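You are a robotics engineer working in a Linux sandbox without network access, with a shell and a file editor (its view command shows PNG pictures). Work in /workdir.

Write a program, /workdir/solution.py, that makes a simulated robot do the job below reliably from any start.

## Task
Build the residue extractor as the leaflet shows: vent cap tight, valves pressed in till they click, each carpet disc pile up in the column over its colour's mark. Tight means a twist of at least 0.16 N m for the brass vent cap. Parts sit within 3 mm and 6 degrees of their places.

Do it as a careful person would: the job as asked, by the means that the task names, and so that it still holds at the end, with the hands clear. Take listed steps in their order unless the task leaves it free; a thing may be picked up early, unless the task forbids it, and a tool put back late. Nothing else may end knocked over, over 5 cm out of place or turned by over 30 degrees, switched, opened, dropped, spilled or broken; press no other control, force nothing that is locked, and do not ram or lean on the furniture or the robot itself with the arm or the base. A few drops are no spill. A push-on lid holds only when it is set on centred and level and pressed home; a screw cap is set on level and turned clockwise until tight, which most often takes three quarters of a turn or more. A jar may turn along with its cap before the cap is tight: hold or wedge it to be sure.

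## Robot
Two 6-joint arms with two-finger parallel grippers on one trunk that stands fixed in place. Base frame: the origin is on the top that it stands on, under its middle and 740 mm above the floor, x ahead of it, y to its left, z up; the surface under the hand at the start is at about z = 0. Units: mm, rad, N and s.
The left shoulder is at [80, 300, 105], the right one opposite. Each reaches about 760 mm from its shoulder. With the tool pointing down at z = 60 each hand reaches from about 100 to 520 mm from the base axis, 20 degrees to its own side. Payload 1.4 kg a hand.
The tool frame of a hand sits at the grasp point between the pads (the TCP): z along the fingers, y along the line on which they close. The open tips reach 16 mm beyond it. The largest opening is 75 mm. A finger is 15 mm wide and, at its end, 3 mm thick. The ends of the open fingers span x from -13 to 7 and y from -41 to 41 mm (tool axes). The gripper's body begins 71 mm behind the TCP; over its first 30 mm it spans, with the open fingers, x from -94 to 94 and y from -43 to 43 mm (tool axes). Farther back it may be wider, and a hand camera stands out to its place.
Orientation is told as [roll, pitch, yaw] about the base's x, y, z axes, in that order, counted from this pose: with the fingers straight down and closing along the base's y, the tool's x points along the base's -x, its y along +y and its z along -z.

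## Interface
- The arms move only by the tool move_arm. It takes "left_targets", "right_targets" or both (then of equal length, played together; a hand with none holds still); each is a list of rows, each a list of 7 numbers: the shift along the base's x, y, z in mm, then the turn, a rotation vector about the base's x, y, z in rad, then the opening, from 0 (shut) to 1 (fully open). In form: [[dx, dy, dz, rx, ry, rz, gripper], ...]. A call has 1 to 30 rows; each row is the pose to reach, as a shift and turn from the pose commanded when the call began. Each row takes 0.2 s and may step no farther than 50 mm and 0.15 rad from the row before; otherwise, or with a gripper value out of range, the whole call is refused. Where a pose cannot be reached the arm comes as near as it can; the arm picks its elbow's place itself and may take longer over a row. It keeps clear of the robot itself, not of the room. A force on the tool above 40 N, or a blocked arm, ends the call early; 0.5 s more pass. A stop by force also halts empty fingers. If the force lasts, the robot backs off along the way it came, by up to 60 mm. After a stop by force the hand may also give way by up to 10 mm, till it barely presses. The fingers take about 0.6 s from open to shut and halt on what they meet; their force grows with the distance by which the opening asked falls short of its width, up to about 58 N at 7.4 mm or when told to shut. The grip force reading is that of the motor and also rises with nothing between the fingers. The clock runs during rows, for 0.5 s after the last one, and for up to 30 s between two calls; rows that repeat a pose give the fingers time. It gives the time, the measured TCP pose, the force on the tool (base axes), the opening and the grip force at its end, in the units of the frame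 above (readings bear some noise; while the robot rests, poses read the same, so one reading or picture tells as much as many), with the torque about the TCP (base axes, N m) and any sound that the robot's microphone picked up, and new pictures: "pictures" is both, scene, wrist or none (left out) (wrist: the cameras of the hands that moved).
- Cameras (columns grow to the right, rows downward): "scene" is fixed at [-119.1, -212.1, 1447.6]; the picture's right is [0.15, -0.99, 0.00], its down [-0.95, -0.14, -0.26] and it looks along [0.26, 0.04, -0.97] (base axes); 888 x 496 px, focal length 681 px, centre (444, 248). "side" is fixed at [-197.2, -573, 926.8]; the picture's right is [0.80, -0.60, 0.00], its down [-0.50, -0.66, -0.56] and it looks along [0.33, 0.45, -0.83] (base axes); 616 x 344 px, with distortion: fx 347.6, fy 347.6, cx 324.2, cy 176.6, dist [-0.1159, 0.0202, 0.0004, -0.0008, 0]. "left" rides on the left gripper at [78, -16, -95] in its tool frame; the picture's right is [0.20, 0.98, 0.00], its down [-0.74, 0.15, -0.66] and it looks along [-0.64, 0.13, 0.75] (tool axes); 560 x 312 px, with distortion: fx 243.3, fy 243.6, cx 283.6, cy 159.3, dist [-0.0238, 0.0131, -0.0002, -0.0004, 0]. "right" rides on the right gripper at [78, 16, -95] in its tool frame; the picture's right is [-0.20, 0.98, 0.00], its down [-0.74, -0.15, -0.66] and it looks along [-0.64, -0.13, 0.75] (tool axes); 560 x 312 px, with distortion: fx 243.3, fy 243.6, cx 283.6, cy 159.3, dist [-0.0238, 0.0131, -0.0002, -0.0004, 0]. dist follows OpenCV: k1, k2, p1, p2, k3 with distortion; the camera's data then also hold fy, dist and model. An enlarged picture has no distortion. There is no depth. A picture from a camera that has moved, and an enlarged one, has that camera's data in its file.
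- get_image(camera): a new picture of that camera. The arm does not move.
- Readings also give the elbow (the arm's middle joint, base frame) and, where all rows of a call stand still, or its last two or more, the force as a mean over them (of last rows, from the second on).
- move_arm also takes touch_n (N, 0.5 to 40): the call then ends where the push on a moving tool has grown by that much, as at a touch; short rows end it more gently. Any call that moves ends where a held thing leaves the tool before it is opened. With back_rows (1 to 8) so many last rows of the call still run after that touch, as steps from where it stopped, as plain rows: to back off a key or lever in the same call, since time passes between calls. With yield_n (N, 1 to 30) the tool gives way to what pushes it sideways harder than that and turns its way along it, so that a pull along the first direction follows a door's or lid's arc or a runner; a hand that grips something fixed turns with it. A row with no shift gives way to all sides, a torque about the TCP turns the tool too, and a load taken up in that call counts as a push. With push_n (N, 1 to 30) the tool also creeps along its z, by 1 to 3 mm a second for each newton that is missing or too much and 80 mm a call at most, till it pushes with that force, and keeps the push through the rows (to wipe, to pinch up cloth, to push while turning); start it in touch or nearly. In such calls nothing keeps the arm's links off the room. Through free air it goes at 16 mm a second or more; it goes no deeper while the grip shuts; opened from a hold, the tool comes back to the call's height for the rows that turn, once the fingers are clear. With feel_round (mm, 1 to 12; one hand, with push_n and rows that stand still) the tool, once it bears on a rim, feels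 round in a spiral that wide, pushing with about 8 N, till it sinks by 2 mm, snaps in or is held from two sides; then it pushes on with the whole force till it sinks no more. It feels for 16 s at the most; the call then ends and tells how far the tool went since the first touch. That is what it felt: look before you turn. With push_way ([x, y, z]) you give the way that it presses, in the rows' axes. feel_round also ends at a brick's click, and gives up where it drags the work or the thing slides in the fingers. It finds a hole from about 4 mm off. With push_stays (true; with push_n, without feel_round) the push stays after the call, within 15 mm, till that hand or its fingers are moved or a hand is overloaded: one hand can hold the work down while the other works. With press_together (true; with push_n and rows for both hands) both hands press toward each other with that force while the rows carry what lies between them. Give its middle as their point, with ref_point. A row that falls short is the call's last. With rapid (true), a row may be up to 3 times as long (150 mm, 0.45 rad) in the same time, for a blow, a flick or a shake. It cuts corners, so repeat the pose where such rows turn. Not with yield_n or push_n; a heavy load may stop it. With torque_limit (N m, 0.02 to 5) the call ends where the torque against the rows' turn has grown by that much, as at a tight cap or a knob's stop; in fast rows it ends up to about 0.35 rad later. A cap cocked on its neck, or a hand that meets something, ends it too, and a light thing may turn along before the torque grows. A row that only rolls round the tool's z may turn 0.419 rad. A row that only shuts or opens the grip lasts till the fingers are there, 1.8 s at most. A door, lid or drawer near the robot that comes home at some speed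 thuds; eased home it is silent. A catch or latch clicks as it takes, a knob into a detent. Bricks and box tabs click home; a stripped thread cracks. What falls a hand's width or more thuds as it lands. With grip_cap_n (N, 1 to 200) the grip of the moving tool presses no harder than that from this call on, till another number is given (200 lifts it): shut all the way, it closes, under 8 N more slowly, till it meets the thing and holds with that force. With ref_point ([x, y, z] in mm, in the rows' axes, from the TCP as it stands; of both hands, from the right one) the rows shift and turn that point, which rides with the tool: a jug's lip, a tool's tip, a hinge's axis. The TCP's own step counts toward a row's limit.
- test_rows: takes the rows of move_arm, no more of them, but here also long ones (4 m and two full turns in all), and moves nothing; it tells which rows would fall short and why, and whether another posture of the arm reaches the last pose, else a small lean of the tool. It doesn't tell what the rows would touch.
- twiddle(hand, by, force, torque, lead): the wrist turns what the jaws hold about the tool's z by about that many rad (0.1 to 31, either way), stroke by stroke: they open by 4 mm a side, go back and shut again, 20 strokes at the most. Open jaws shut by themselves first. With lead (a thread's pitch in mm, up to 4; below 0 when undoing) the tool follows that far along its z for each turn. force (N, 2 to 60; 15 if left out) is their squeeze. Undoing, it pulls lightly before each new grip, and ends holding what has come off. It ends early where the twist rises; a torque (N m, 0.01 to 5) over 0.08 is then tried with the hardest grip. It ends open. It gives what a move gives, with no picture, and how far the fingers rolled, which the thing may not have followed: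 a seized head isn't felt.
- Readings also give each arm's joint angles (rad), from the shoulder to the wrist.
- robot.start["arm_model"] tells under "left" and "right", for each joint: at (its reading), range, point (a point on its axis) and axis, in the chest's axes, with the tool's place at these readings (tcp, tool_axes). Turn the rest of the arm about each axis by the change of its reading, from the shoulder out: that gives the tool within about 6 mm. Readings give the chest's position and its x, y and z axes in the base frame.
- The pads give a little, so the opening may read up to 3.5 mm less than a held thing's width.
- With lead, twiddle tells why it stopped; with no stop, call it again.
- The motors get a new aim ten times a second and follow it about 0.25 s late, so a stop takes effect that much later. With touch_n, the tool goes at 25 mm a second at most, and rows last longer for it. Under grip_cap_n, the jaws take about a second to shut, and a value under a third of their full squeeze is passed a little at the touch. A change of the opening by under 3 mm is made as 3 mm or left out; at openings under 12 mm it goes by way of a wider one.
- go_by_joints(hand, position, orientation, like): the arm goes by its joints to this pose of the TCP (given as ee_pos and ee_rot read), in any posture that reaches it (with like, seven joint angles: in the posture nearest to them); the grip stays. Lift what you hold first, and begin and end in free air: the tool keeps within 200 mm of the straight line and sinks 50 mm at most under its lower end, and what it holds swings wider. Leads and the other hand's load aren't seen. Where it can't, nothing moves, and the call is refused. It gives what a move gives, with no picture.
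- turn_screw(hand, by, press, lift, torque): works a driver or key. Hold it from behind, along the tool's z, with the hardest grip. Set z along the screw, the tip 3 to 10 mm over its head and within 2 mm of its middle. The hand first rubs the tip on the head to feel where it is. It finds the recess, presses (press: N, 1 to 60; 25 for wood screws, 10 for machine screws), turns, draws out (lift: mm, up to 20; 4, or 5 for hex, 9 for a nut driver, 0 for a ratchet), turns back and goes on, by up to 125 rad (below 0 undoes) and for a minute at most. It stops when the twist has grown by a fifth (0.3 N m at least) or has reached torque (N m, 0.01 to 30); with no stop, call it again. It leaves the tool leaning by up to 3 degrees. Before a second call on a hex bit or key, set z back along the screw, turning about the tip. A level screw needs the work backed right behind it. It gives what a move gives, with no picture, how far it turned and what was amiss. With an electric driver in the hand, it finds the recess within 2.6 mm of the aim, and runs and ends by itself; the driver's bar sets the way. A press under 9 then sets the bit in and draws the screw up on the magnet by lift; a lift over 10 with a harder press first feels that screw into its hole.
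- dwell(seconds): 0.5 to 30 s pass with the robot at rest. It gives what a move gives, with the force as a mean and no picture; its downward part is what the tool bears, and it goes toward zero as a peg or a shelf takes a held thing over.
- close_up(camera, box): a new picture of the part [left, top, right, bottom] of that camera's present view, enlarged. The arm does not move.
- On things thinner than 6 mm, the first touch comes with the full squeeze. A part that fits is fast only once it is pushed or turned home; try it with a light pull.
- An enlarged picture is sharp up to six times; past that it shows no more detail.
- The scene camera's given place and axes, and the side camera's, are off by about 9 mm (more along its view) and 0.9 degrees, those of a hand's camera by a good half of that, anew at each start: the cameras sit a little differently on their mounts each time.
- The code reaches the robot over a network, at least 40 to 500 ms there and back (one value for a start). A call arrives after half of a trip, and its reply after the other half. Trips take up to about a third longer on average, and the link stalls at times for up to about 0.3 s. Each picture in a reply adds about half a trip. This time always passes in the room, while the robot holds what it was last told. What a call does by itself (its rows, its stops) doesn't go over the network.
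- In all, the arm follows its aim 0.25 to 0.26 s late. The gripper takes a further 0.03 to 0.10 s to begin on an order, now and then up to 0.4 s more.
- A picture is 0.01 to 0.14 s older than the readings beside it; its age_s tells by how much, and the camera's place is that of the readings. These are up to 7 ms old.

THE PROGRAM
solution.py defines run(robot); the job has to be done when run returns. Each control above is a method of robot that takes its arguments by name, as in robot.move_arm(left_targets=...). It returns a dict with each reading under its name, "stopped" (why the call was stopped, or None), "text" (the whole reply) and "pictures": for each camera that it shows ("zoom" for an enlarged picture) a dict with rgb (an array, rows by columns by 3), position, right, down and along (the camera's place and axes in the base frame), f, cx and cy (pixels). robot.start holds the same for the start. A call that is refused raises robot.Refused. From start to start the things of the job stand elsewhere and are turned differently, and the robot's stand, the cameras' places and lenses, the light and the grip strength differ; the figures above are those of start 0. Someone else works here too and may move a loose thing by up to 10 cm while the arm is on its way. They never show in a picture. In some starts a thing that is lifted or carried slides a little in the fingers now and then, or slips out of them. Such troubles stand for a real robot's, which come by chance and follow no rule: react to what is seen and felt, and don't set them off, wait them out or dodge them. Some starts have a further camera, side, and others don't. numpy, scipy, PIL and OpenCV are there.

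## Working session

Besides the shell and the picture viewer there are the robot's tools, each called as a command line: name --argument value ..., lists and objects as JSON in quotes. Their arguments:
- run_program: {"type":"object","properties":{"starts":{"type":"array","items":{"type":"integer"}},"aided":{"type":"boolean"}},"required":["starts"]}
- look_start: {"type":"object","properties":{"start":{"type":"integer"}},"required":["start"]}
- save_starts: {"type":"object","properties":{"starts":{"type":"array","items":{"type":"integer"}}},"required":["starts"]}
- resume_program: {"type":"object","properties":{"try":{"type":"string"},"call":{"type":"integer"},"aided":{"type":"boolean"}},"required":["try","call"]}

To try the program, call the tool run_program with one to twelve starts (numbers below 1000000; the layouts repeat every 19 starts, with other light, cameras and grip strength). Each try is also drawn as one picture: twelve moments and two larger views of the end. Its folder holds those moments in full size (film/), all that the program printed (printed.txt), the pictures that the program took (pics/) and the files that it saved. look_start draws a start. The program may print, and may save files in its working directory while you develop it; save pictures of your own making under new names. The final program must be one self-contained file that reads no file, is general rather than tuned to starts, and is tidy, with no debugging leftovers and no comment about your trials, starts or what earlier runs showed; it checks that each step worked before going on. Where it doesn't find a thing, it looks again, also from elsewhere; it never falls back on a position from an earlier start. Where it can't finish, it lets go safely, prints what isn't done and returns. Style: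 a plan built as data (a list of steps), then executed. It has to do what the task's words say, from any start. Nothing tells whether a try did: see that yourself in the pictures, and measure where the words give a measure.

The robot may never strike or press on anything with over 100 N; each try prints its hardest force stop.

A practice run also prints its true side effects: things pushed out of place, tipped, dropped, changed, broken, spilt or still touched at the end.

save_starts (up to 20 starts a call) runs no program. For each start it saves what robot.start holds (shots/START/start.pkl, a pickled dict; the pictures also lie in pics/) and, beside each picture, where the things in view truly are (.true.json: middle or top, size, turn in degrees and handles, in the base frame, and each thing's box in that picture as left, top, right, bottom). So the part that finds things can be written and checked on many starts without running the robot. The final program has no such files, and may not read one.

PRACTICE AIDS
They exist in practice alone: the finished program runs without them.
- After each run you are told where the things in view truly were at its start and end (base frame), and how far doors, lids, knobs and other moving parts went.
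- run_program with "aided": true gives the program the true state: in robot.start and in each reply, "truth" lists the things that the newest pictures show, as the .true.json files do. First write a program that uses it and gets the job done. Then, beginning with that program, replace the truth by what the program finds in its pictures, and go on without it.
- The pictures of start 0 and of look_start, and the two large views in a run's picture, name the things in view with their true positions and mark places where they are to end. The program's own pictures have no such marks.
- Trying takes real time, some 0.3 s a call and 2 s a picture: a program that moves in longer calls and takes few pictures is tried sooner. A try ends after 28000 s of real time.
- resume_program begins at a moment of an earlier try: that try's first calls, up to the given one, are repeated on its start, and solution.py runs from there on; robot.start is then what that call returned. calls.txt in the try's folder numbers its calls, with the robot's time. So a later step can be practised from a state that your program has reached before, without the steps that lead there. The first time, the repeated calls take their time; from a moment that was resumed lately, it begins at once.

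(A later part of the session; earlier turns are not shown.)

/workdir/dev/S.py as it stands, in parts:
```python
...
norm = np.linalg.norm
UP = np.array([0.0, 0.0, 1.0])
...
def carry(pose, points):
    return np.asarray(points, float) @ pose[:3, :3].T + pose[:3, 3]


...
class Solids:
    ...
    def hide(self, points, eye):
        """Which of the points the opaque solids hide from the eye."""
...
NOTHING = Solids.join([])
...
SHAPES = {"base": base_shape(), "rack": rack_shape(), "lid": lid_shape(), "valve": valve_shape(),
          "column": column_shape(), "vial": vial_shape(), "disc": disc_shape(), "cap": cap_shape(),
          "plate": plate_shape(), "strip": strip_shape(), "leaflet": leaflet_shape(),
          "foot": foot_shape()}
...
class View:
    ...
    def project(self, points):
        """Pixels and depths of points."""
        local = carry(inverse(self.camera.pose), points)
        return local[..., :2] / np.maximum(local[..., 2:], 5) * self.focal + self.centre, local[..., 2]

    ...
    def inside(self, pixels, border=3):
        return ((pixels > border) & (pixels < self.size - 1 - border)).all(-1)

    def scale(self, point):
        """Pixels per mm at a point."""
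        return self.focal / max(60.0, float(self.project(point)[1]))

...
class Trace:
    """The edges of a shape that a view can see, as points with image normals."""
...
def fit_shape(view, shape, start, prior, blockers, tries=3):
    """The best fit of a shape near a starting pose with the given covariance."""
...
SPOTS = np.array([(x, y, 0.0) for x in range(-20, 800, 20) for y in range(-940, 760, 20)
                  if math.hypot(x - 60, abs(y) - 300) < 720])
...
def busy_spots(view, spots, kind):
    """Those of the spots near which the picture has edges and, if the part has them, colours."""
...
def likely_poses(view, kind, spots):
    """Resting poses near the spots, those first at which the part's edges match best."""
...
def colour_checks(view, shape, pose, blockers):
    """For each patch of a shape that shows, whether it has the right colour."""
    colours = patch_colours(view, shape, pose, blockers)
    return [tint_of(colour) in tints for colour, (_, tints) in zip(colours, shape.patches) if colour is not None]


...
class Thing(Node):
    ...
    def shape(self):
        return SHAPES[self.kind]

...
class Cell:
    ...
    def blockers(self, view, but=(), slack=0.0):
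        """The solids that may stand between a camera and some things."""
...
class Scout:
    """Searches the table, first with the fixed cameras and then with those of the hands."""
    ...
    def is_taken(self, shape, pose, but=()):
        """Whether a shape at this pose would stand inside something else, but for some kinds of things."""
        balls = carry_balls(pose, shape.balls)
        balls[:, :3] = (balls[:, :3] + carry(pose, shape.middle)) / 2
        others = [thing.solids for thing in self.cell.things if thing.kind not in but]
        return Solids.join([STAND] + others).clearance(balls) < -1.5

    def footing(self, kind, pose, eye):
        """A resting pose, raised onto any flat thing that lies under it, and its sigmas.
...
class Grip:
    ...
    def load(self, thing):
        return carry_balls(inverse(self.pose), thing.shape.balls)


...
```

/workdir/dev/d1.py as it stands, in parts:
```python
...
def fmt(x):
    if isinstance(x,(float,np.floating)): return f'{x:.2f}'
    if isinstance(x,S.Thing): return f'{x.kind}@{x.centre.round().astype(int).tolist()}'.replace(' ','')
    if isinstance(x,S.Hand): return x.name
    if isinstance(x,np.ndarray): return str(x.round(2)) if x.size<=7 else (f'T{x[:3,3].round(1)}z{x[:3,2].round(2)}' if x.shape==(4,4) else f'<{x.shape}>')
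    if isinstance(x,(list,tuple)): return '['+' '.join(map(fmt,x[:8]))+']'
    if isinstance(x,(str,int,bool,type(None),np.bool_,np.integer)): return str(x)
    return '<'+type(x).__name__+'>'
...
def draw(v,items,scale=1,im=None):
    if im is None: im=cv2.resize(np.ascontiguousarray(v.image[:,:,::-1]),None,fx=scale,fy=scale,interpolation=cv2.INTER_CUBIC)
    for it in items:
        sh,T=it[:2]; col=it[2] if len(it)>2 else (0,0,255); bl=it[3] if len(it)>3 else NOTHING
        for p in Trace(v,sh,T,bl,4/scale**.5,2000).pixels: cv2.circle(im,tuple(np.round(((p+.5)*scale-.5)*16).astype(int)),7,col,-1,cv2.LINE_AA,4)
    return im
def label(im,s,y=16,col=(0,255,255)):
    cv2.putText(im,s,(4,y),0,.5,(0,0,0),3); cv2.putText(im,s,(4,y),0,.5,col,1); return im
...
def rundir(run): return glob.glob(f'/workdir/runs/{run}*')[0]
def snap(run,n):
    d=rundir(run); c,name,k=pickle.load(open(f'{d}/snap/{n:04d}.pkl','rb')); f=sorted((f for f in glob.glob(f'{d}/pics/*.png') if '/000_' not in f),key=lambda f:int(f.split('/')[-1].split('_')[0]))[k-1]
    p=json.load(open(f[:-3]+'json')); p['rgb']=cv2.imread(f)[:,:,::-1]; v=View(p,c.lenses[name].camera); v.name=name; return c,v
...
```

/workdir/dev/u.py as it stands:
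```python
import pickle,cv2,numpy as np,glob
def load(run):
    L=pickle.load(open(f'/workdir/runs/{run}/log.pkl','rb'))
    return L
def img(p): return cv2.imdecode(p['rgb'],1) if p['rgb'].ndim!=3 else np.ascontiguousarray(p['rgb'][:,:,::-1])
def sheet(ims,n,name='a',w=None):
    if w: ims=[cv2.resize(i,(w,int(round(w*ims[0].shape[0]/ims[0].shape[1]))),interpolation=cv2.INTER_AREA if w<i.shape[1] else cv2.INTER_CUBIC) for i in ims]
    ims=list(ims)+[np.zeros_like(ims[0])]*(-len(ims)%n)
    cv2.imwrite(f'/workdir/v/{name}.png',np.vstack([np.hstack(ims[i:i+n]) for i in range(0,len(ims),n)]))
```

```bash
cd /workdir; cat src/p8_planner.py; cd dev; cat > t152.py <<'E'
import pickle,sys,numpy as np
np.set_printoptions(suppress=True,linewidth=200,precision=2)
L=pickle.load(open(f'../runs/{sys.argv[1]}/log.pkl','rb'))
for n in range(int(sys.argv[2]),int(sys.argv[3])):
    m,k,r=L[n-1]; h=sys.argv[4]
    if h+'_ee_pos' in r: print(n,m,len(k.get(h+'_targets',[])),r[h+'_ee_pos'],r[h+'_joint angles'],r[h+'_force'],r['stopped'],[l[:250] for l in r['text'].split('\n') if not l.startswith(('left','right','time_s','chest','head pan','stops so far'))])
E
python t152.py 034_start325 1333 1346 right;python t152.py 034_start325 1396 1403 right; sed -n '/^def sample/,/^def fit_shape/p' ../src/p4_vision.py | head -120
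```

```text
# ---------------------------------------------------------------- planning

PARKED, PARTS_HEIGHT = 0.6, 75.0
TOLLS = {24: 0.0, 17: 0.2, 12: 0.8, 8: 2.2, 4: 4.5, 0: math.inf}


class Room:
    """A convex outline on the table, within which there is known to be no wall."""

    def __init__(self):
        self.corners, self.walls = np.zeros((0, 2)), None

    def widen(self, places, radius=0.0):
        ways = np.array([(math.cos(angle), math.sin(angle)) for angle in np.arange(16) * np.pi / 8])
        rims = np.asarray(places)[:, None, :2] + np.reshape(radius, (-1, 1, 1)) * ways
        hull = ConvexHull(np.vstack([self.corners, *rims]))
        self.corners, self.walls = hull.points[hull.vertices], hull.equations

    def clearance(self, balls):
        return 25.0 - (balls[:, :2] @ self.walls[:, :2].T + self.walls[:, 2] + balls[:, 3:]).max()


class Space:
    """What one arm has to keep clear of, with the other arm as it stands or in given postures."""

    def __init__(self, cell, hand, without=(), ceiling=0.0, postures=()):
        self.hand, self.side, self.ground, self.room = hand, hand.side, ceiling, cell.room
        self.solids = Solids.join([STAND] + [thing.solids.grown(3.0 * thing.wobbly) for thing in cell.things
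                                             if thing not in without and thing is not hand.load])
        other = cell.other(hand)
        self.other = np.vstack([arm_balls(other.side, joints, other.opening) for joints in postures or [other.joints]])

    def gaps(self, joints, opening, load=None, limit=25.0, floor=True):
        """How far the arm is from things, the floor, the robot's body, the other arm and the walls.
        A load is given as balls in the tool frame."""
        frames = joint_frames(self.side, joints)
        fingers = carry_balls(frames[-1], finger_balls(round(opening)))
        palm, links = carry_balls(frames[-1], palm_balls(self.side)), link_balls(frames)
        groups = [fingers, palm, links[5:]] + ([] if load is None else [carry_balls(frames[-1], load)])
        things, balls = limit, np.vstack(groups)
        for group in groups:
            things = self.solids.clearance(group, things)
        low = balls if floor else np.vstack([palm, links[5:]])
        body = body_gap(self.side, frames, self.other[:3])
        other = ball_gap(np.vstack([fingers[::3] + [0, 0, 0, 6], palm, links[4:]]), self.other[3:]) - 22
        return np.minimum(limit, [things, lowest_point(low) - self.ground, body, other,
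                                  self.room.clearance(balls)])

    def clearance(self, joints, opening, load=None, limit=25.0, floor=True):
        return self.gaps(joints, opening, load, limit, floor).min() if joint_room(joints) > 0 else -math.inf

    def headroom(self, tool, opening, load=None, least=0.0):
        """The height, from the least on, to which the tool should rise straight to be well clear."""
        best, most = least, -math.inf
        for rise in least + np.arange(0, 101, 10):
            joints = solve_joints(self.side, shifted(tool, UP * rise))
            if self.hand.room(joints) < 0.04:
                break
            gaps = self.gaps(joints, opening, load, 12.0)
            if min(gaps[2] + BODY_DOUBT, *gaps[3:]) < 0.8 and rise > least or gaps[0] < min(most, 0.8) - 1:
                break
            if gaps[:2].min() > most + 1:
                best, most = rise, gaps[:2].min()
        return best

    def route(self, start, goal, opening, load=None):
        """The joint waypoints of a roomy way from start to goal, or None, and the margin that it keeps."""
        if joint_room(goal) < 0:
            return None, 0
        ends = [(tool_pose(self.side, joints)[:3, 3], self.gaps(joints, opening, load)) for joints in (start, goal)]
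        tightest = min(0.0, joint_room(start))

        @lru_cache(maxsize=None)
        def is_clear(a, b, margin):
            for joints in spaced(a, b, (0.03, 0.035, 0.04, 0.06, 0.08, 0.15)):
                place = tool_pose(self.side, joints)[:3, 3]
                needs = np.min([gaps - 1.5 + 0.15 * norm(place - end) for end, gaps in ends], axis=0)
                if (joint_room(joints) < tightest
                        or (self.gaps(joints, opening, load, margin) < np.minimum(needs, margin)).any()):
                    return False
            return True

        routes = []
        for up, down in itertools.product(list(self.exits(start)), list(self.exits(goal))):
            folds = [[folded(up[-1][0], lift), folded(down[-1][0], lift)] for lift in (0.0, 0.6)]
            routes += [up + between + down[::-1] for between in ([], *folds)]
        routes.sort(key=lambda way: norm(np.diff(way, axis=0) * [1, 1, 1, 0.6, 0.6, 0.4], axis=1).sum())
        for margin, way in itertools.product(list(TOLLS)[:-1], routes):
            legs = [(tuple(a), tuple(b)) for a, b in zip(way, way[1:]) if norm(b - a) > 1e-6]
            if all(is_clear(a, b, margin) for a, b in sorted(legs, key=lambda leg: math.dist(*leg))):
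                return [np.array(b) for _, b in legs], margin
        return None, 0

    def exits(self, joints):
        """The ways up from a posture: none, by the shoulder, by folding the arm, or with the tool going straight."""
        yield [joints]
        for lift in (0.12, 0.25, 0.45, 0.7):
            drawn_in = joints + lift * np.array([0, -1.2, 0.5, 0.2, 0, 0])
            yield [joints, joints - np.eye(6)[1] * lift]
            yield [joints, np.clip(drawn_in, JOINT_LOW + 0.1, JOINT_HIGH - 0.1)]
        ladder, tool = [joints], tool_pose(self.side, joints)
        for rise in (55, 110, 165):
            ladder = ladder + [solve_joints(self.side, shifted(tool, UP * rise))]
            if self.hand.room(ladder[-1]) < 0.1 or np.abs(ladder[-1] - ladder[-2]).max() > 0.6:
                break
            yield ladder


def folded(swivel, lift=0.0):
    return np.array([swivel, -0.55, 2.15 - lift, 0.9 + lift * 2 / 3, 0.0, 0.0])


def posture_cost(hand, joints):
    room = hand.room(joints)
    cost = (8 * np.maximum(0, 0.3 - room) ** 2 + 0.25 * joints[..., 4] ** 2 + 0.06 * joints[..., 5] ** 2
            + 2 * np.maximum(0, 0.9 - joints[..., 2]) ** 2 + 60 * np.maximum(0, 0.6 - joints[..., 2]) ** 2)
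    return np.where(room > 0.06, cost, math.inf)


VIEWPOINTS = np.array([
    turn(2, bearing) @ turn(1, math.radians(dip)) @ turn(0, roll) @ frame((-distance, 0, 0))
    @ frame(axes=[[0, 0, 1], [-1, 0, 0], [0, -1, 0]]) @ turn(0, -0.22)
    for bearing in np.arange(0, 6.28, 0.35) for dip in (23, 35, 48, 61, 74, 87)
    for roll in np.arange(0, 6.28, 0.524) for distance in (250, 320, 400, 500)])


def vantages(hand, point):
    """Joint angles from which a hand's camera sees a point past the fingers, its places, and costs."""
    tools = shifted(VIEWPOINTS, point) @ inverse(hand.camera.local)
    joints, sights = solve_joints(hand.side, tools), VIEWPOINTS[:, :3, 3]
    costs = (posture_cost(hand, joints) + hand.wariness(tools, 90.0) + 0.15 * np.abs(joints - hand.joints).max(1)
             + norm(sights, axis=1) / 400)
    costs[tools[:, 2, 3] < PARTS_HEIGHT + 40] = math.inf
    return joints, point + sights, np.nan_to_num(costs, nan=math.inf, posinf=math.inf)


def from_above(joints, ways):
    """A preference for vantages that look down steeply."""
    return 4 * np.maximum(0, 0.86 - ways[:, 2])


def from_aside(joints, ways):
    """A preference for low vantages, from which heights show well."""
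    return 8 * np.maximum(0, ways[:, 2] - 0.45)
1333 go_by_joints 0 [290.7, -247.8, 243.2] [0.197, -0.253, 0.0, 1.573, 1.393, 1.527, -0.03] [0.8, 0.5, 0.6] None []
1334 move_arm 19 [196.4, -237.3, 298.3] [-0.246, -0.845, 0.0, 1.794, 1.424, 1.19, 0.915] [-1.1, 2.3, -1.1] None []
1337 go_by_joints 0 [196.4, -237.2, 298.5] [-0.246, -0.845, 0.0, 1.794, 1.424, 1.19, 0.915] [-0.5, 0.5, 0.3] None []
1338 move_arm 30 [166.6, -181.0, 296.1] [0.927, -0.806, 0.0, 1.765, 1.323, 1.84, 0.791] [0.7, -0.5, 5.2] None []
1339 move_arm 11 [178.4, -233.5, 267.2] [0.86, -1.079, 0.0, 2.005, 1.358, 2.101, 1.548] [-0.8, 0.4, -0.7] None []
1340 go_by_joints 0 [179.0, -233.5, 267.5] [0.852, -1.079, 0.0, 2.005, 1.354, 2.098, 1.55] [0.2, 0.5, 0.0] None []
1341 move_arm 4 [178.7, -232.7, 267.5] [0.846, -1.079, 0.0, 2.005, 1.353, 2.091, 1.546] [-0.4, -0.9, -3.5] None []
1342 go_by_joints 0 [178.4, -232.5, 267.4] [0.853, -1.079, 0.0, 2.005, 1.354, 2.093, 1.55] [0.2, -0.3, -1.3] None []
1343 go_by_joints 0 [178.4, -232.5, 267.4] [0.853, -1.079, 0.0, 2.005, 1.354, 2.093, 1.55] [0.1, -0.1, -2.1] None []
1344 go_by_joints 0 [178.3, -232.4, 267.4] [0.855, -1.079, 0.0, 2.005, 1.354, 2.094, 1.55] [0.2, 0.7, 0.8] None []
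1345 go_by_joints 0 [178.3, -232.4, 267.5] [0.855, -1.079, 0.0, 2.005, 1.354, 2.094, 1.55] [0.7, 0.4, -0.2] None []
1397 go_by_joints 0 [177.8, -228.6, 271.0] [0.904, -1.077, 0.0, 2.0, 1.353, 2.114, 1.576] [0.3, 0.2, -1.9] None []
1398 move_arm 5 [180.4, -232.6, 271.6] [0.838, -1.077, 0.0, 2.0, 1.344, 2.091, 1.562] [-0.5, 0.1, 2.0] None []
1399 go_by_joints 0 [180.6, -232.8, 271.7] [0.831, -1.077, 0.0, 2.0, 1.344, 2.087, 1.562] [-0.7, -0.2, -1.0] None []
1400 move_arm 5 [179.3, -229.7, 271.9] [0.864, -1.077, 0.0, 1.998, 1.344, 2.094, 1.562] [-0.3, -1.0, -1.4] None []
1401 go_by_joints 0 [179.3, -229.8, 271.9] [0.866, -1.077, 0.0, 1.998, 1.344, 2.096, 1.564] [1.8, 0.1, -0.7] None []
1402 go_by_joints 0 [179.3, -229.8, 271.9] [0.866, -1.077, 0.0, 1.998, 1.344, 2.096, 1.564] [-0.9, 0.5, 0.1] None []
def sample(image, pixels):
    return cv2.remap(image, pixels.astype(np.float32), None, cv2.INTER_LINEAR,
                     borderMode=cv2.BORDER_REPLICATE)


def doubled(normals):
    """Directions with their angle doubled, so that opposite ones are equal."""
    x, y = normals[..., 0], normals[..., 1]
    return np.stack([x * x - y * y, 2 * x * y], -1).astype(np.float32)


def shift_scores(ways, pixels, normals, reach):
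    """How well the edges agree with the picture at each shift up to the reach."""
    side, corners = 2 * reach + 1, np.round(pixels).astype(int) - reach
    scores = np.zeros((side, side), np.float32)
    if len(pixels):
        low = corners.min(0)
        size = (corners.max(0) - low + side).tolist()
        window = cv2.warpAffine(ways, np.c_[np.eye(2), -low], size, flags=cv2.INTER_NEAREST)
        first, second = cv2.split(window)
        for (x, y), (a, b) in zip((corners - low).tolist(), (doubled(normals) / len(pixels)).tolist()):
            scores += a * first[y:y + side, x:x + side] + b * second[y:y + side, x:x + side]
    return scores


def peaks(scores, count, apart):
    """The highest local maxima of a map as (value, column, row)."""
    top = cv2.dilate(scores, np.ones((2 * apart + 1,) * 2, np.uint8))
    rows, columns = np.nonzero((scores >= top) & (scores > 0))
    order = np.argsort(-scores[rows, columns])[:count]
    return [(float(scores[rows[i], columns[i]]), columns[i], rows[i]) for i in order]


class Trace:
    """The edges of a shape that a view can see, as points with image normals."""

    def __init__(self, view, shape, pose, blockers, spacing=4.0, most=360, cropped=True):
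        self.view, self.pivot = view, carry(pose, shape.middle)
        step = spacing / view.scale(self.pivot)
        points, ways = shape.edges(carry(inverse(pose), view.eye), step)
        points, ways = carry(pose, points), ways @ pose[:3, :3].T
        pixels, depths = view.project(points)
        run = view.project(points + 0.1 * ways)[0] - pixels
        length = norm(run, axis=1)
        framed = view.inside(pixels) if cropped else True
        seen = np.flatnonzero(framed & (depths > 20) & (length * depths > 0.03 * view.focal))
        seen = seen[::1 + len(seen) // (2 * most)]
        seen = seen[~shape.solids.moved(pose).grown(-0.3).hide(points[seen], view.eye)]
        bare = len(seen)
        seen = seen[~blockers.hide(points[seen], view.eye)]
        self.open_share = len(seen) / max(bare, 1)
        self.points, self.pixels = points[seen], pixels[seen]
        self.normals = run[seen, ::-1] * [1, -1] / length[seen, None]

    def __len__(self):
        return len(self.points)

    def offset(self, move):
        """How far, in mm and on average, a move of the shape shifts its edges in the picture."""
        shifts = self.view.project(carry(move, self.points))[0] - self.pixels
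        return np.abs((shifts * self.normals).sum(1)).mean() / self.view.scale(self.pivot)

    def motion(self):
        """Pixel motion of each point with a twist about the pivot (n x 2 x 6)."""
        camera = self.view.camera.pose
        local = carry(inverse(camera), self.points)
        slant = local[:, :2, None] / local[:, 2:, None]
        shift = (camera[:3, :2].T - slant * camera[:3, 2]) * self.view.focal / local[:, 2:, None]
        return np.concatenate([shift, np.cross((self.points - self.pivot)[:, None], shift)], 2)


@dataclass
class Fit:
    """A fitted pose, the information behind it, the mm to a pixel (grain), the spread of its edges,
    and the share of them that were found: of all (support), and in the least found direction (weakest)."""
    pose: np.ndarray
    support: float = 0.0
    count: int = 0
    twist: np.ndarray = None
    information: np.ndarray = None
    pull: np.ndarray = None
    surprise: float = 0.0
    weakest: float = 0.0
    grain: float = 1.0
    spread: float = 1.0

    @property
    def merit(self):
        return (2 * self.support + self.weakest) / 3 - 0.004 * self.surprise


def rough_twists(trace, prior, count, coarse):
    """Likely starts for a fit, and their blur: a search within the prior."""
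    motion = trace.motion()
    centroid = motion.mean(0)
    spread = centroid @ prior @ centroid.T + np.eye(2) * 1e-3
    extent = float(norm(trace.pixels.std(0)))
    reach = 3.2 * math.sqrt(np.linalg.eigvalsh(spread)[1])
    shrink = max(coarse, min(4, round(min(extent / 22, reach / 6))))
    gain = prior @ centroid.T @ np.linalg.inv(spread)
    values, vectors = np.linalg.eigh(prior - gain @ centroid @ prior)
    rest = vectors * np.sqrt(np.maximum(values, 0))
    _, sizes, modes = np.linalg.svd(np.einsum("ni,nij->nj", trace.normals, motion) @ rest, False)
    grids = []
    for size, most in zip(sizes / math.sqrt(len(trace)), (4, 1)):
        steps = min(most, int(2.2 * size / (1.8 * shrink) + 0.4))
        grids.append(np.arange(-steps, steps + 1) * 2.2 / (steps + 0.5))
    reach = int(np.clip(reach / shrink + 1, 2, 70))
    shifts = np.moveaxis(np.mgrid[-reach:reach + 1, -reach:reach + 1][::-1], 0, -1) * shrink
    cost = np.einsum("...i,ij,...j", shifts, np.linalg.inv(spread + np.eye(2) * shrink ** 2), shifts)
    some, found = slice(None, None, 1 + len(trace) // 110), []
    for mix in itertools.product(*grids):
        twist = rest @ (modes[:2].T @ mix)
        pixels = (trace.pixels[some] + motion[some] @ twist + 0.5) / shrink - 0.5
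        scores = shift_scores(trace.view.level(shrink)[1], pixels, trace.normals[some], reach)
        scores *= np.exp(-0.012 * (cost + np.dot(mix, mix))).astype(np.float32)
        found += [(value, shifts[y, x], twist + gain @ shifts[y, x]) for value, x, y in peaks(scores, count, 2)]
    chosen = []
    for value, shift, twist in sorted(found, key=lambda item: -item[0]):
        if all(norm(shift - other) > 2.5 * shrink and value > 0.7 * best for best, other, _ in chosen):
```

```bash
cd /workdir/dev; python - <<'E'
import json
for t in json.load(open('/workdir/shots/0/pics/000_scene.true.json'))['things']:
    if 'valve' in t['name'] or 'column' in t['name']: print(t['name'],t['centre'],t['yaw'],t['tilt'])
E
grep -n "JOINT_LOW\|JOINT_HIGH" ../src/p5_body.py | head -3; sed -n 1047,1170p ../runs/034_start323/out.txt | grep -v "fit \|group" | cut -c1-150 | head -80
```

```text
filter column [489.0, 264.0, 34.0] -159.0 0
filter column [402.0, 263.0, 34.0] 126.0 0
filter column [222.0, 36.0, 34.0] -166.0 0
filter column [95.0, 114.0, 34.0] 6.0 0
teal flow valve [179.0, -35.0, 10.0] -144.0 90
teal flow valve [318.0, 69.0, 10.0] -85.0 90
[1232 1444s] ===== set valve 4 into its port cpu 162.16
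[1232 1444s]   complete
[1232 1444s]   visit [ 420. -680.   15.] []
[1237 1460s]   face right <(5, 3)> <function> -> True
[1237 1460s]   inspect right
[1238 1460s]   sweep right <(3156,)>
[1240 1460s]   visit [700.  40.  15.] []
[1242 1467s]   face left <(5, 3)> <function> -> False
[1242 1467s]   face right <(5, 3)> <function> -> False
[1242 1467s]   visit [ 340. -100.   15.] []
[1244 1472s]   face right <(5, 3)> <function> -> True
[1244 1472s]   inspect right
[1245 1472s]   sweep right <(3156,)>
[1255 1472s]   visit [ 540. -640.   15.] []
[1257 1481s]   face right <(5, 3)> <function> -> True
[1257 1481s]   inspect right
[1258 1481s]   sweep right <(3156,)>
[1260 1481s]   visit [ 40. 440.  15.] []
[1262 1488s]   face left <(5, 3)> <function> -> False
[1267 1499s]   face right <(5, 3)> <function> -> True
[1267 1499s]   inspect right
[1268 1499s]   sweep right <(3156,)>
[1269 1499s]       NOFIT right foot m 0.36/0.93 n 18 sur 0 0.6px [ 0.4 -0.1 -0.3 -0.  -0.  -0.1]
[1273 1499s]   visit [ 0. 60. 15.] []
[1278 1516s]   face left <(5, 3)> <function> -> True
[1278 1516s]   inspect left
[1279 1516s]       NOFIT left foot m 0.81/0.82 n 17 sur 1 0.5px [-0.5 -1.   2.1 -0.2 -0.  -0.1]
[1279 1516s]   sweep left <(3156,)>
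[1280 1516s]       NOFIT left foot m 0.81/0.82 n 17 sur 1 0.5px [-0.8 -1.   2.1 -0.2  0.  -0.1]
[1282 1516s]   visit [ -20. -760.   15.] []
[1286 1528s]   face right <(5, 3)> <function> -> True
[1286 1528s]   inspect right
[1287 1528s]   sweep right <(3156,)>
[1289 1528s]   visit [ 500. -460.   15.] []
[1291 1537s]   face right <(5, 3)> <function> -> True
[1291 1537s]   inspect right
[1292 1537s]   sweep right <(3156,)>
[1296 1537s]   visit [ 20. 340.  15.] []
[1298 1544s]   face left <(5, 3)> <function> -> False
[1300 1551s]   face right <(5, 3)> <function> -> True
[1300 1551s]   inspect right
[1301 1551s]   sweep right <(3156,)>
[1304 1551s]   visit [  40. -520.   15.] []
[1307 1562s]   face right <(5, 3)> <function> -> True
[1307 1562s]   inspect right
[1308 1562s]   sweep right <(3156,)>
[1312 1562s]   visit [700.  40.  15.] [[0. 0. 1.]]
[1314 1569s]   face left <(5, 3)> <function> -> False
[1314 1569s]   face right <(5, 3)> <function> -> False
[1314 1569s]   visit [120. 360.  15.] []
[1314 1569s]   face left <(5, 3)> <function> -> False
[1317 1580s]   face right <(5, 3)> <function> -> True
[1317 1580s]   inspect right
[1318 1580s]   sweep right <(3156,)>
[1322 1580s]   visit [600. 140.  15.] []
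[1327 1597s]   face left <(5, 3)> <function> -> True
[1327 1597s]   inspect left
[1328 1597s]   sweep left <(3156,)>
[1334 1597s]   visit [ 40. 440.  15.] [[ 171.58 -280.38  369.67]]
[1334 1597s]   face left <(5, 3)> <function> -> False
[1339 1613s]   face right <(5, 3)> <function> -> True
[1339 1613s]   inspect right
[1340 1613s]       NOFIT right foot m 0.80/0.95 n 19 sur 4 0.5px [ 2.8  2.7  2.2  0.5 -0.3 -0.1]
[1340 1613s]   sweep right <(3156,)>
[1341 1613s]       NOFIT right foot m 0.81/0.95 n 19 sur 3 0.5px [ 2.7  2.7  2.2  0.5 -0.3 -0.1]
[1345 1613s]   visit [ 460. -320.   15.] []
[1347 1621s]   face right <(5, 3)> <function> -> True
[1347 1621s]   inspect right
[1348 1621s]   sweep right <(3156,)>
[1350 1621s]   visit [ 720. -460.   15.] []
[1352 1627s]   face right <(5, 3)> <function> -> True
[1352 1627s]   inspect right
[1353 1627s]   sweep right <(3156,)>
[1355 1627s]   visit [  20. -320.   15.] []
[1355 1627s]   face right <(5, 3)> <function> -> False
[1359 1640s]   face left <(5, 3)> <function> -> True
[1359 1640s]   inspect left
[1360 1640s]   sweep left <(3156,)>
[1362 1640s]   visit [ 40. -40.  15.] []
[1366 1654s]   face right <(5, 3)> <function> -> True
```

```bash
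cd /workdir/dev; cat > t153.py <<'E'
from d1 import *
import sys
run=sys.argv[1]; P=np.array([float(x) for x in sys.argv[2].split(',')]); ims=[]
for f in sorted(glob.glob(rundir(run)+'/snap/*.pkl')):
    n=int(f[-8:-4])
    if not int(sys.argv[3])<=n<=int(sys.argv[4]): continue
    try: c,v=snap(run,n)
    except Exception as e: continue
    px,d=v.project(P[None]); s=v.scale(P)
    if v.inside(px,20)[0] and d[0]>50 and s>float(sys.argv[5]):
        M=np.array([[4/s,0,160-px[0,0]*4/s],[0,4/s,140-px[0,1]*4/s]]); im=cv2.warpAffine(np.ascontiguousarray(v.image[:,:,::-1]),M,(320,280),flags=cv2.INTER_CUBIC)
        ims.append(label(im,f'{n} {v.name} {s:.1f}'))
print(len(ims)); sheet(ims[:20],5)
E
python t153.py 034_start323 232,20,10 0 1390 1.1
```

```text
33
```

View /workdir/v/a.png

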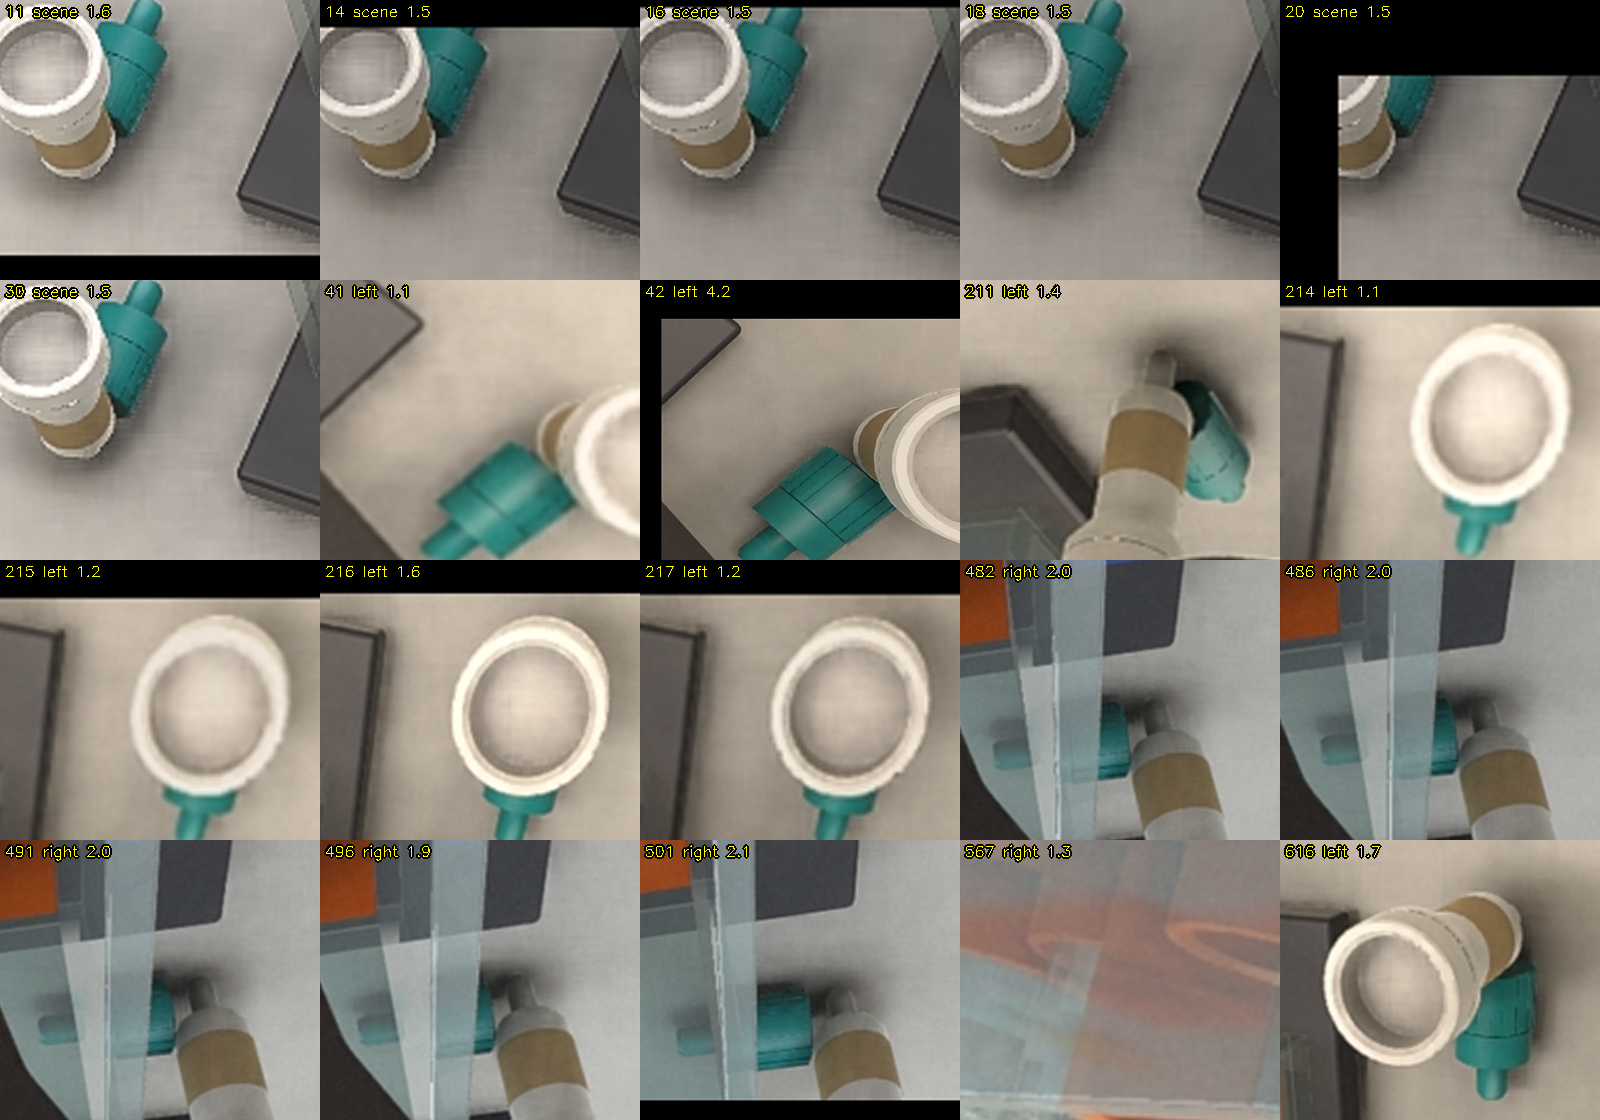

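```bash
cd /workdir/dev; grep -n "valve" ../runs/034_start323/out.txt | head -40 | cut -c1-200; cat d2.py | head -90
```

```text
24:[11 28s]     sightings column0.82@[223,38] cap0.72@[472,127] column0.71@[404,266] valve0.52@[319,70] cap0.51@[472,126] cap0.48@[455,-88]
26:[14 28s]     sightings column0.77@[95,115] column0.76@[223,38] valve0.57@[179,-35] valve0.54@[155,99] valve0.54@[155,99] valve0.46@[170,-41]
57:[42 90s]   confirm left valve@[180,-35,9]
58:[43 90s]       fit left valve m 0.75/0.75 n 236 sur 0 4.7px [ 0.2  0.3 -0.2  0.1 -0.2 -1. ]
84:[58 126s]   confirm right valve@[155,99,9]
85:[59 126s]       fit right valve m 0.59/0.62 n 162 sur 3 3.1px [ 0.4 -0.2  0.1  1.4  0.2  0.4]
107:[71 150s]   confirm left valve@[319,69,9]
108:[72 150s]       fit left valve m 0.63/0.70 n 158 sur 10 3.2px [-0.5 -0.7 -2.3 -0.7  0.2  0.1]
302:[257 382s] missing [valve]
317:[257 382s]   ok  teal flow valve [179.00 -35.00 10.00] 90 err [-2.2 -0.9 -0.5] 1.63 conf True 
318:[257 382s]   ok  teal flow valve [318.00 69.00 10.00] 90 err [-1.  -2.5 -0.7] 0.23 conf True 
716:[616 945s]     sightings valve0.36@[233,35]
717:[617 945s]     sightings valve0.38@[244,34]
749:[703 1002s]       fit right valve m 0.44/0.47 n 50 sur 0 1.0px [ 0.1  0.1  0.1 -0.   0.1 -0. ]
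902:[973 1181s] ===== set valve 1 into its port cpu 145.94
903:[999 1181s]   PICK right valve@[174,-36,10] final lean 48 h 23 cost 0.09 1.90
904:[1003 1198s]   recheck right valve@[174,-36,10]
907:[1004 1198s]   confirm right valve@[174,-36,10] 0.48
908:[1005 1198s]       fit right valve m 0.54/0.62 n 259 sur 11 5.5px [-1.2  0.5  1.4  0.1  0.3  0.3]
909:[1005 1198s]       fit right valve m 0.57/0.58 n 64 sur 2 1.3px [-0.9  0.3  0.1  0.1  0.1  0. ]
910:[1007 1201s]       fit right valve m 0.59/0.63 n 190 sur 6 6.4px [ 0.5 -0.1  1.5  0.   0.   0.3]
925:[1021 1224s]       fit right valve m 0.61/0.61 n 105 sur 1 3.6px [-0.7  0.6 -1.5  0.4  1.4 -0. ]
927:[1021 1224s]       fit left valve m 0.61/0.61 n 115 sur 1 2.9px [ 0.  -0.4  0.6 -0.1 -0.7 -0.1]
928:[1021 1224s]     placing valve aside 0.91 lean 1.25 depth -14.81 seen [lid valve]
931:[1027 1230s]       fit right valve m 0.61/0.61 n 158 sur 2 5.0px [ 0.1  0.  -0.7 -0.1  0.4  0. ]
933:[1027 1230s]       fit left valve m 0.68/0.68 n 167 sur 1 4.3px [-0.1 -0.   0.1  0.3 -0.6 -0. ]
934:[1027 1230s]     placing valve aside 0.19 lean 1.08 depth -2.94 seen [lid valve]
937:[1031 1233s]       fit right valve m 0.61/0.61 n 157 sur 2 5.0px [ 0.1  0.  -0.5 -0.1  0.3  0. ]
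939:[1031 1233s]       fit left valve m 0.68/0.69 n 167 sur 1 4.3px [ 0.1 -0.2 -0.   0.2 -0.4 -0.1]
940:[1031 1233s]     placing valve aside 0.60 lean 1.04 depth -3.35 seen [lid valve]
943:[1035 1237s]       fit right valve m 0.62/0.62 n 156 sur 2 4.4px [ 0.2  0.1 -1.1 -0.1  0.7  0. ]
945:[1035 1237s]       fit left valve m 0.62/0.66 n 159 sur 5 4.2px [ 0.6 -0.4  0.9  0.3 -0.7 -0.3]
946:[1035 1237s]     placing valve aside 0.27 lean 0.82 depth 2.73 seen [lid valve]
950:[1043 1247s] ===== set valve 2 into its port cpu 149.02
951:[1043 1247s]   PICK left valve@[153,98,9] final lean 80 h 27 cost 0.82 2.32
952:[1049 1267s]   recheck left valve@[153,98,9]
954:[1050 1267s]   confirm left valve@[153,98,9] 0.48
955:[1051 1267s]       fit left valve m 0.68/0.73 n 233 sur 7 4.8px [-0.7  0.3  1.5  0.6  0.2 -0.6]
957:[1051 1267s]       fit left valve m 0.49/0.49 n 51 sur 0 1.0px [ 0.2  0.1  0.2 -0.  -0.   0. ]
958:[1053 1270s]       fit left valve m 0.65/0.69 n 254 sur 6 5.1px [0.1 0.8 1.5 0.2 0.  0.6]
from d1 import *
import d1
traced(S.Scout,'recheck','complete','doubt'); traced(S.Scout,'read_marks',result=True)
traced(S.Porter,'set_down','set_aside','back_off','write_off','recover')
traced(S.Fitter,'insert','clearing_trip'); traced(S.Fitter,'enter','verify',result=True)
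def wrap(cls,name):
    def deco(g):
        fn=getattr(cls,name); setattr(cls,name,functools.wraps(fn)(lambda *a,**k:g(fn,*a,**k)))
    return deco
_st=S.Fitter.stroke
def stroke(h,p): r=_st(h,p); say('  stroke',len(p),r); return r
S.Fitter.stroke=staticmethod(stroke)
@wrap(S.Fitter,'watchers')
def _(fn,self,h,seat,st,sights): r=fn(self,h,seat,st,sights); say('  watchers',r,sights[-1]); return r
@wrap(S.Hand,'dip')
def _(fn,self,a): q=self.joints; n=d1.TAP.n; fn(self,a); say('    dip',a*1000,'got',(self.joints-q)[1]*1000,'in',d1.TAP.n-n)
@wrap(S.Cell,'mistaken')
def _(fn,self,v,t,m): r=fn(self,v,t,m); r and say('  MISTAKEN',t); return r
def deg(v): return np.degrees(v).round(1)
@wrap(S.Porter,'pick')
def _(fn,self,t):
    say('  PICK',t.hand,t.thing,'final' if t.final else 'to '+fmt(t.put.part),'lean',round(math.degrees(t.grip.lean)),'h',t.grip.point[2],'cost',t.take.cost,t.put.cost); return fn(self,t)
@wrap(S.Porter,'pinch')
def _(fn,self,h,t,g,sq):
    try: return fn(self,h,t,g,sq)
    finally: say('    pinch',h.opening,'of',g.width,'F',d1.TAP.last.get(h.name+'_finger_force'))
@wrap(S.Hand,'steer')
def _(fn,self,miss,scales,*a):
    e=miss()[1]; n=d1.TAP.n; r=fn(self,miss,scales,*a); f=miss()[1]; say('    steer',e[:3].round(1),deg(e[3:]),'->',f[:3].round(1),'in',d1.TAP.n-n); return r
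@wrap(S.Fitter,'look_at')
def _(fn,self,names,seat,t,*a):
    r=fn(self,names,seat,t,*a); a_,l,d=self.placing(seat,t); say('    placing',t.kind,'aside',a_,'lean',math.degrees(l),'depth',d,'seen',[x.kind for x in r]); return r
@wrap(S.Fitter,'bear_down')
def _(fn,self,h,t):
    p=h.pose; r=fn(self,h,t); say('    pushed',(h.pose-p)[:3,3],self.cell.sounds); return r
@wrap(S.Job,'advance')
def _(fn,self):
    T=d1.TAP; os.makedirs('cp',exist_ok=True)
    if self.plan:
        pickle.dump(self,open(f'cp/{T.n:04d}.pkl','wb'))
        if 'cmp' not in T.__dict__: T.cmp=1; say('missing',self.scout.missing()); compare(self.cell,start_number())
        say('=====',next((s.title for s in self.open_steps()),'END'),'cpu',time.process_time())
        if STOP(self): return False
    try:
        if not self.plan:
            if self.untidy: self.fitter.porter.recover(self.untidy-1); self.untidy=0
            self.scout.survey(); self.plan=make_plan(self.scout.read_marks()); return True
        return fn(self)
    except Trouble as e: say('  TROUBLE',str(e)); raise
STOP=lambda job:False
def go(robot,resume=None,finish=True):
    tap=Tap(robot)
    try:
        if resume: job=pickle.load(open(resume,'rb')); job.cell.robot=tap; tap.cmp=1
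        else: job=Job(tap)
        try: job.work()
        finally:
            if finish: job.finish()
    except Exception: say(traceback.format_exc()); print(traceback.format_exc()[-300:])
    finally: tap.dump()
def trimmed(skip=(),tmax=1e9,tries=5):
    global STOP
    def stop(job):
        job.plan=[s for s in job.plan if s.seat.kind not in skip]
        for s in job.open_steps()[:1]:
            if job.tries.get(s,0)>=tries:
                say('  SKIPPING',s.title); print('SKIP',s.title); job.plan=[p for p in job.plan if not p.seat.rests_on(s.seat)]
        return d1.TAP.t>tmax
    STOP=stop
```

```bash
cd /workdir/dev; cat > t154.py <<'E'
from d1 import *
import sys
run=sys.argv[1]; P=np.array([float(x) for x in sys.argv[2].split(',')]); kind=sys.argv[3]; ims=[]
for n in map(int,sys.argv[4:]):
    c,view=snap(run,n); s=Scout(c); blockers=c.blockers(view,slack=10.0); shape=SHAPES[kind]
    spots=SPOTS[norm(SPOTS[:,:2]-P[:2],axis=1)<45]
    clear=spots[~blockers.hide(spots+UP*24,view.eye)]; near=busy_spots(view,clear,kind)
    print(n,view.name,len(spots),len(clear),len(near),[fmt(t) for t in c.things if norm(t.centre-P)<60]); items=[]
    for pose in likely_poses(view,kind,near)[:5]:
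        pose,sigmas=s.footing(kind,pose,view.eye)
        prior = np.diag(np.square(np.add(sigmas, [0, 0, 0.04 * shape.radius, 0.01, 0.01, 0])))
        fit = fit_shape(view, shape, pose, prior, blockers, 1)
        whole = Trace(view, shape, fit.pose, NOTHING, cropped=False)
        print('   ',carry(pose,shape.middle),pose[:3,2],'taken',s.is_taken(shape,pose),s.is_taken(shape,fit.pose),'col',colour_checks(view,shape,pose,blockers),'merit',round(fit.merit,2),fit.count,len(whole),round(fit.merit * min(1.0, 0.3 + fit.count / max(len(whole), 40)),2))
        items.append((shape,fit.pose))
    ims.append(cv2.resize(draw(view,items[:2]),(800,446)))
sheet(ims,2)
E
python t154.py 034_start323 236,22,10 valve 11 14 42 616
```

```text
11 scene 18 18 8 []
    [240.9  50.5  15.5] [0. 0. 1.] taken False False col [False, False] merit 0.34 85 85 0.34
    [238.2  47.8  17. ] [ 0.  0. -1.] taken False False col [False, False] merit 0.3 86 86 0.3
    [245.4  41.5   9.5] [ 0.58 -0.81  0.  ] taken False False col [True] merit 0.23 89 88 0.23
    [254.4  36.1  17. ] [ 0.  0. -1.] taken False False col [True, True] merit 0.19 88 88 0.19
    [222.   37.9  17. ] [ 0.  0. -1.] taken False False col [False, False] merit 0.41 86 86 0.41
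14 scene 18 18 8 []
    [222.9  37.9  17. ] [ 0.  0. -1.] taken False False col [False, False] merit 0.39 78 78 0.39
    [219.3  35.2  15.5] [0. 0. 1.] taken False False col [False] merit 0.31 75 75 0.31
    [239.1  48.7  17. ] [ 0.  0. -1.] taken False False col [False, False] merit 0.25 70 78 0.25
    [237.3  48.7  15.5] [0. 0. 1.] taken False False col [False, False] merit 0.22 60 75 0.22
    [243.6  52.3   9.5] [-0.96  0.28  0.  ] taken False False col [False] merit 0.24 60 73 0.24
42 left 18 15 7 ['column@[223,38,33]']
    [218.3  47.1  15.5] [0. 0. 1.] taken True True col [] merit 0.0 0 248 0.0
    [218.3  48.   17. ] [ 0.  0. -1.] taken True True col [] merit 0.0 0 256 0.0
    [249.9  37.3   9.5] [-1.   0.1  0. ] taken False False col [True] merit 0.81 200 212 0.81
    [213.9  53.5   9.5] [ 0.58 -0.81  0.  ] taken False False col [] merit 0.0 0 283 0.0
    [247.2  46.3   9.5] [-0.14 -0.99  0.  ] taken False False col [True] merit 0.23 254 254 0.23
616 left 18 14 4 ['column@[219,35,33]']
    [229.3   8.4  15.5] [0. 0. 1.] taken False False col [] merit 0.0 0 86 0.0
    [239.2  40.8  15.5] [0. 0. 1.] taken False False col [True, True] merit 0.19 59 86 0.19
    [233.5  12.1   9.5] [0.72 0.69 0.  ] taken False False col [] merit 0.0 0 84 0.0
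    [247.3  36.3  17. ] [ 0.  0. -1.] taken False False col [True, True] merit 0.19 65 89 0.19
    [240.1  38.1  17. ] [ 0.  0. -1.] taken False False col [True, True] merit 0.2 64 89 0.2
```

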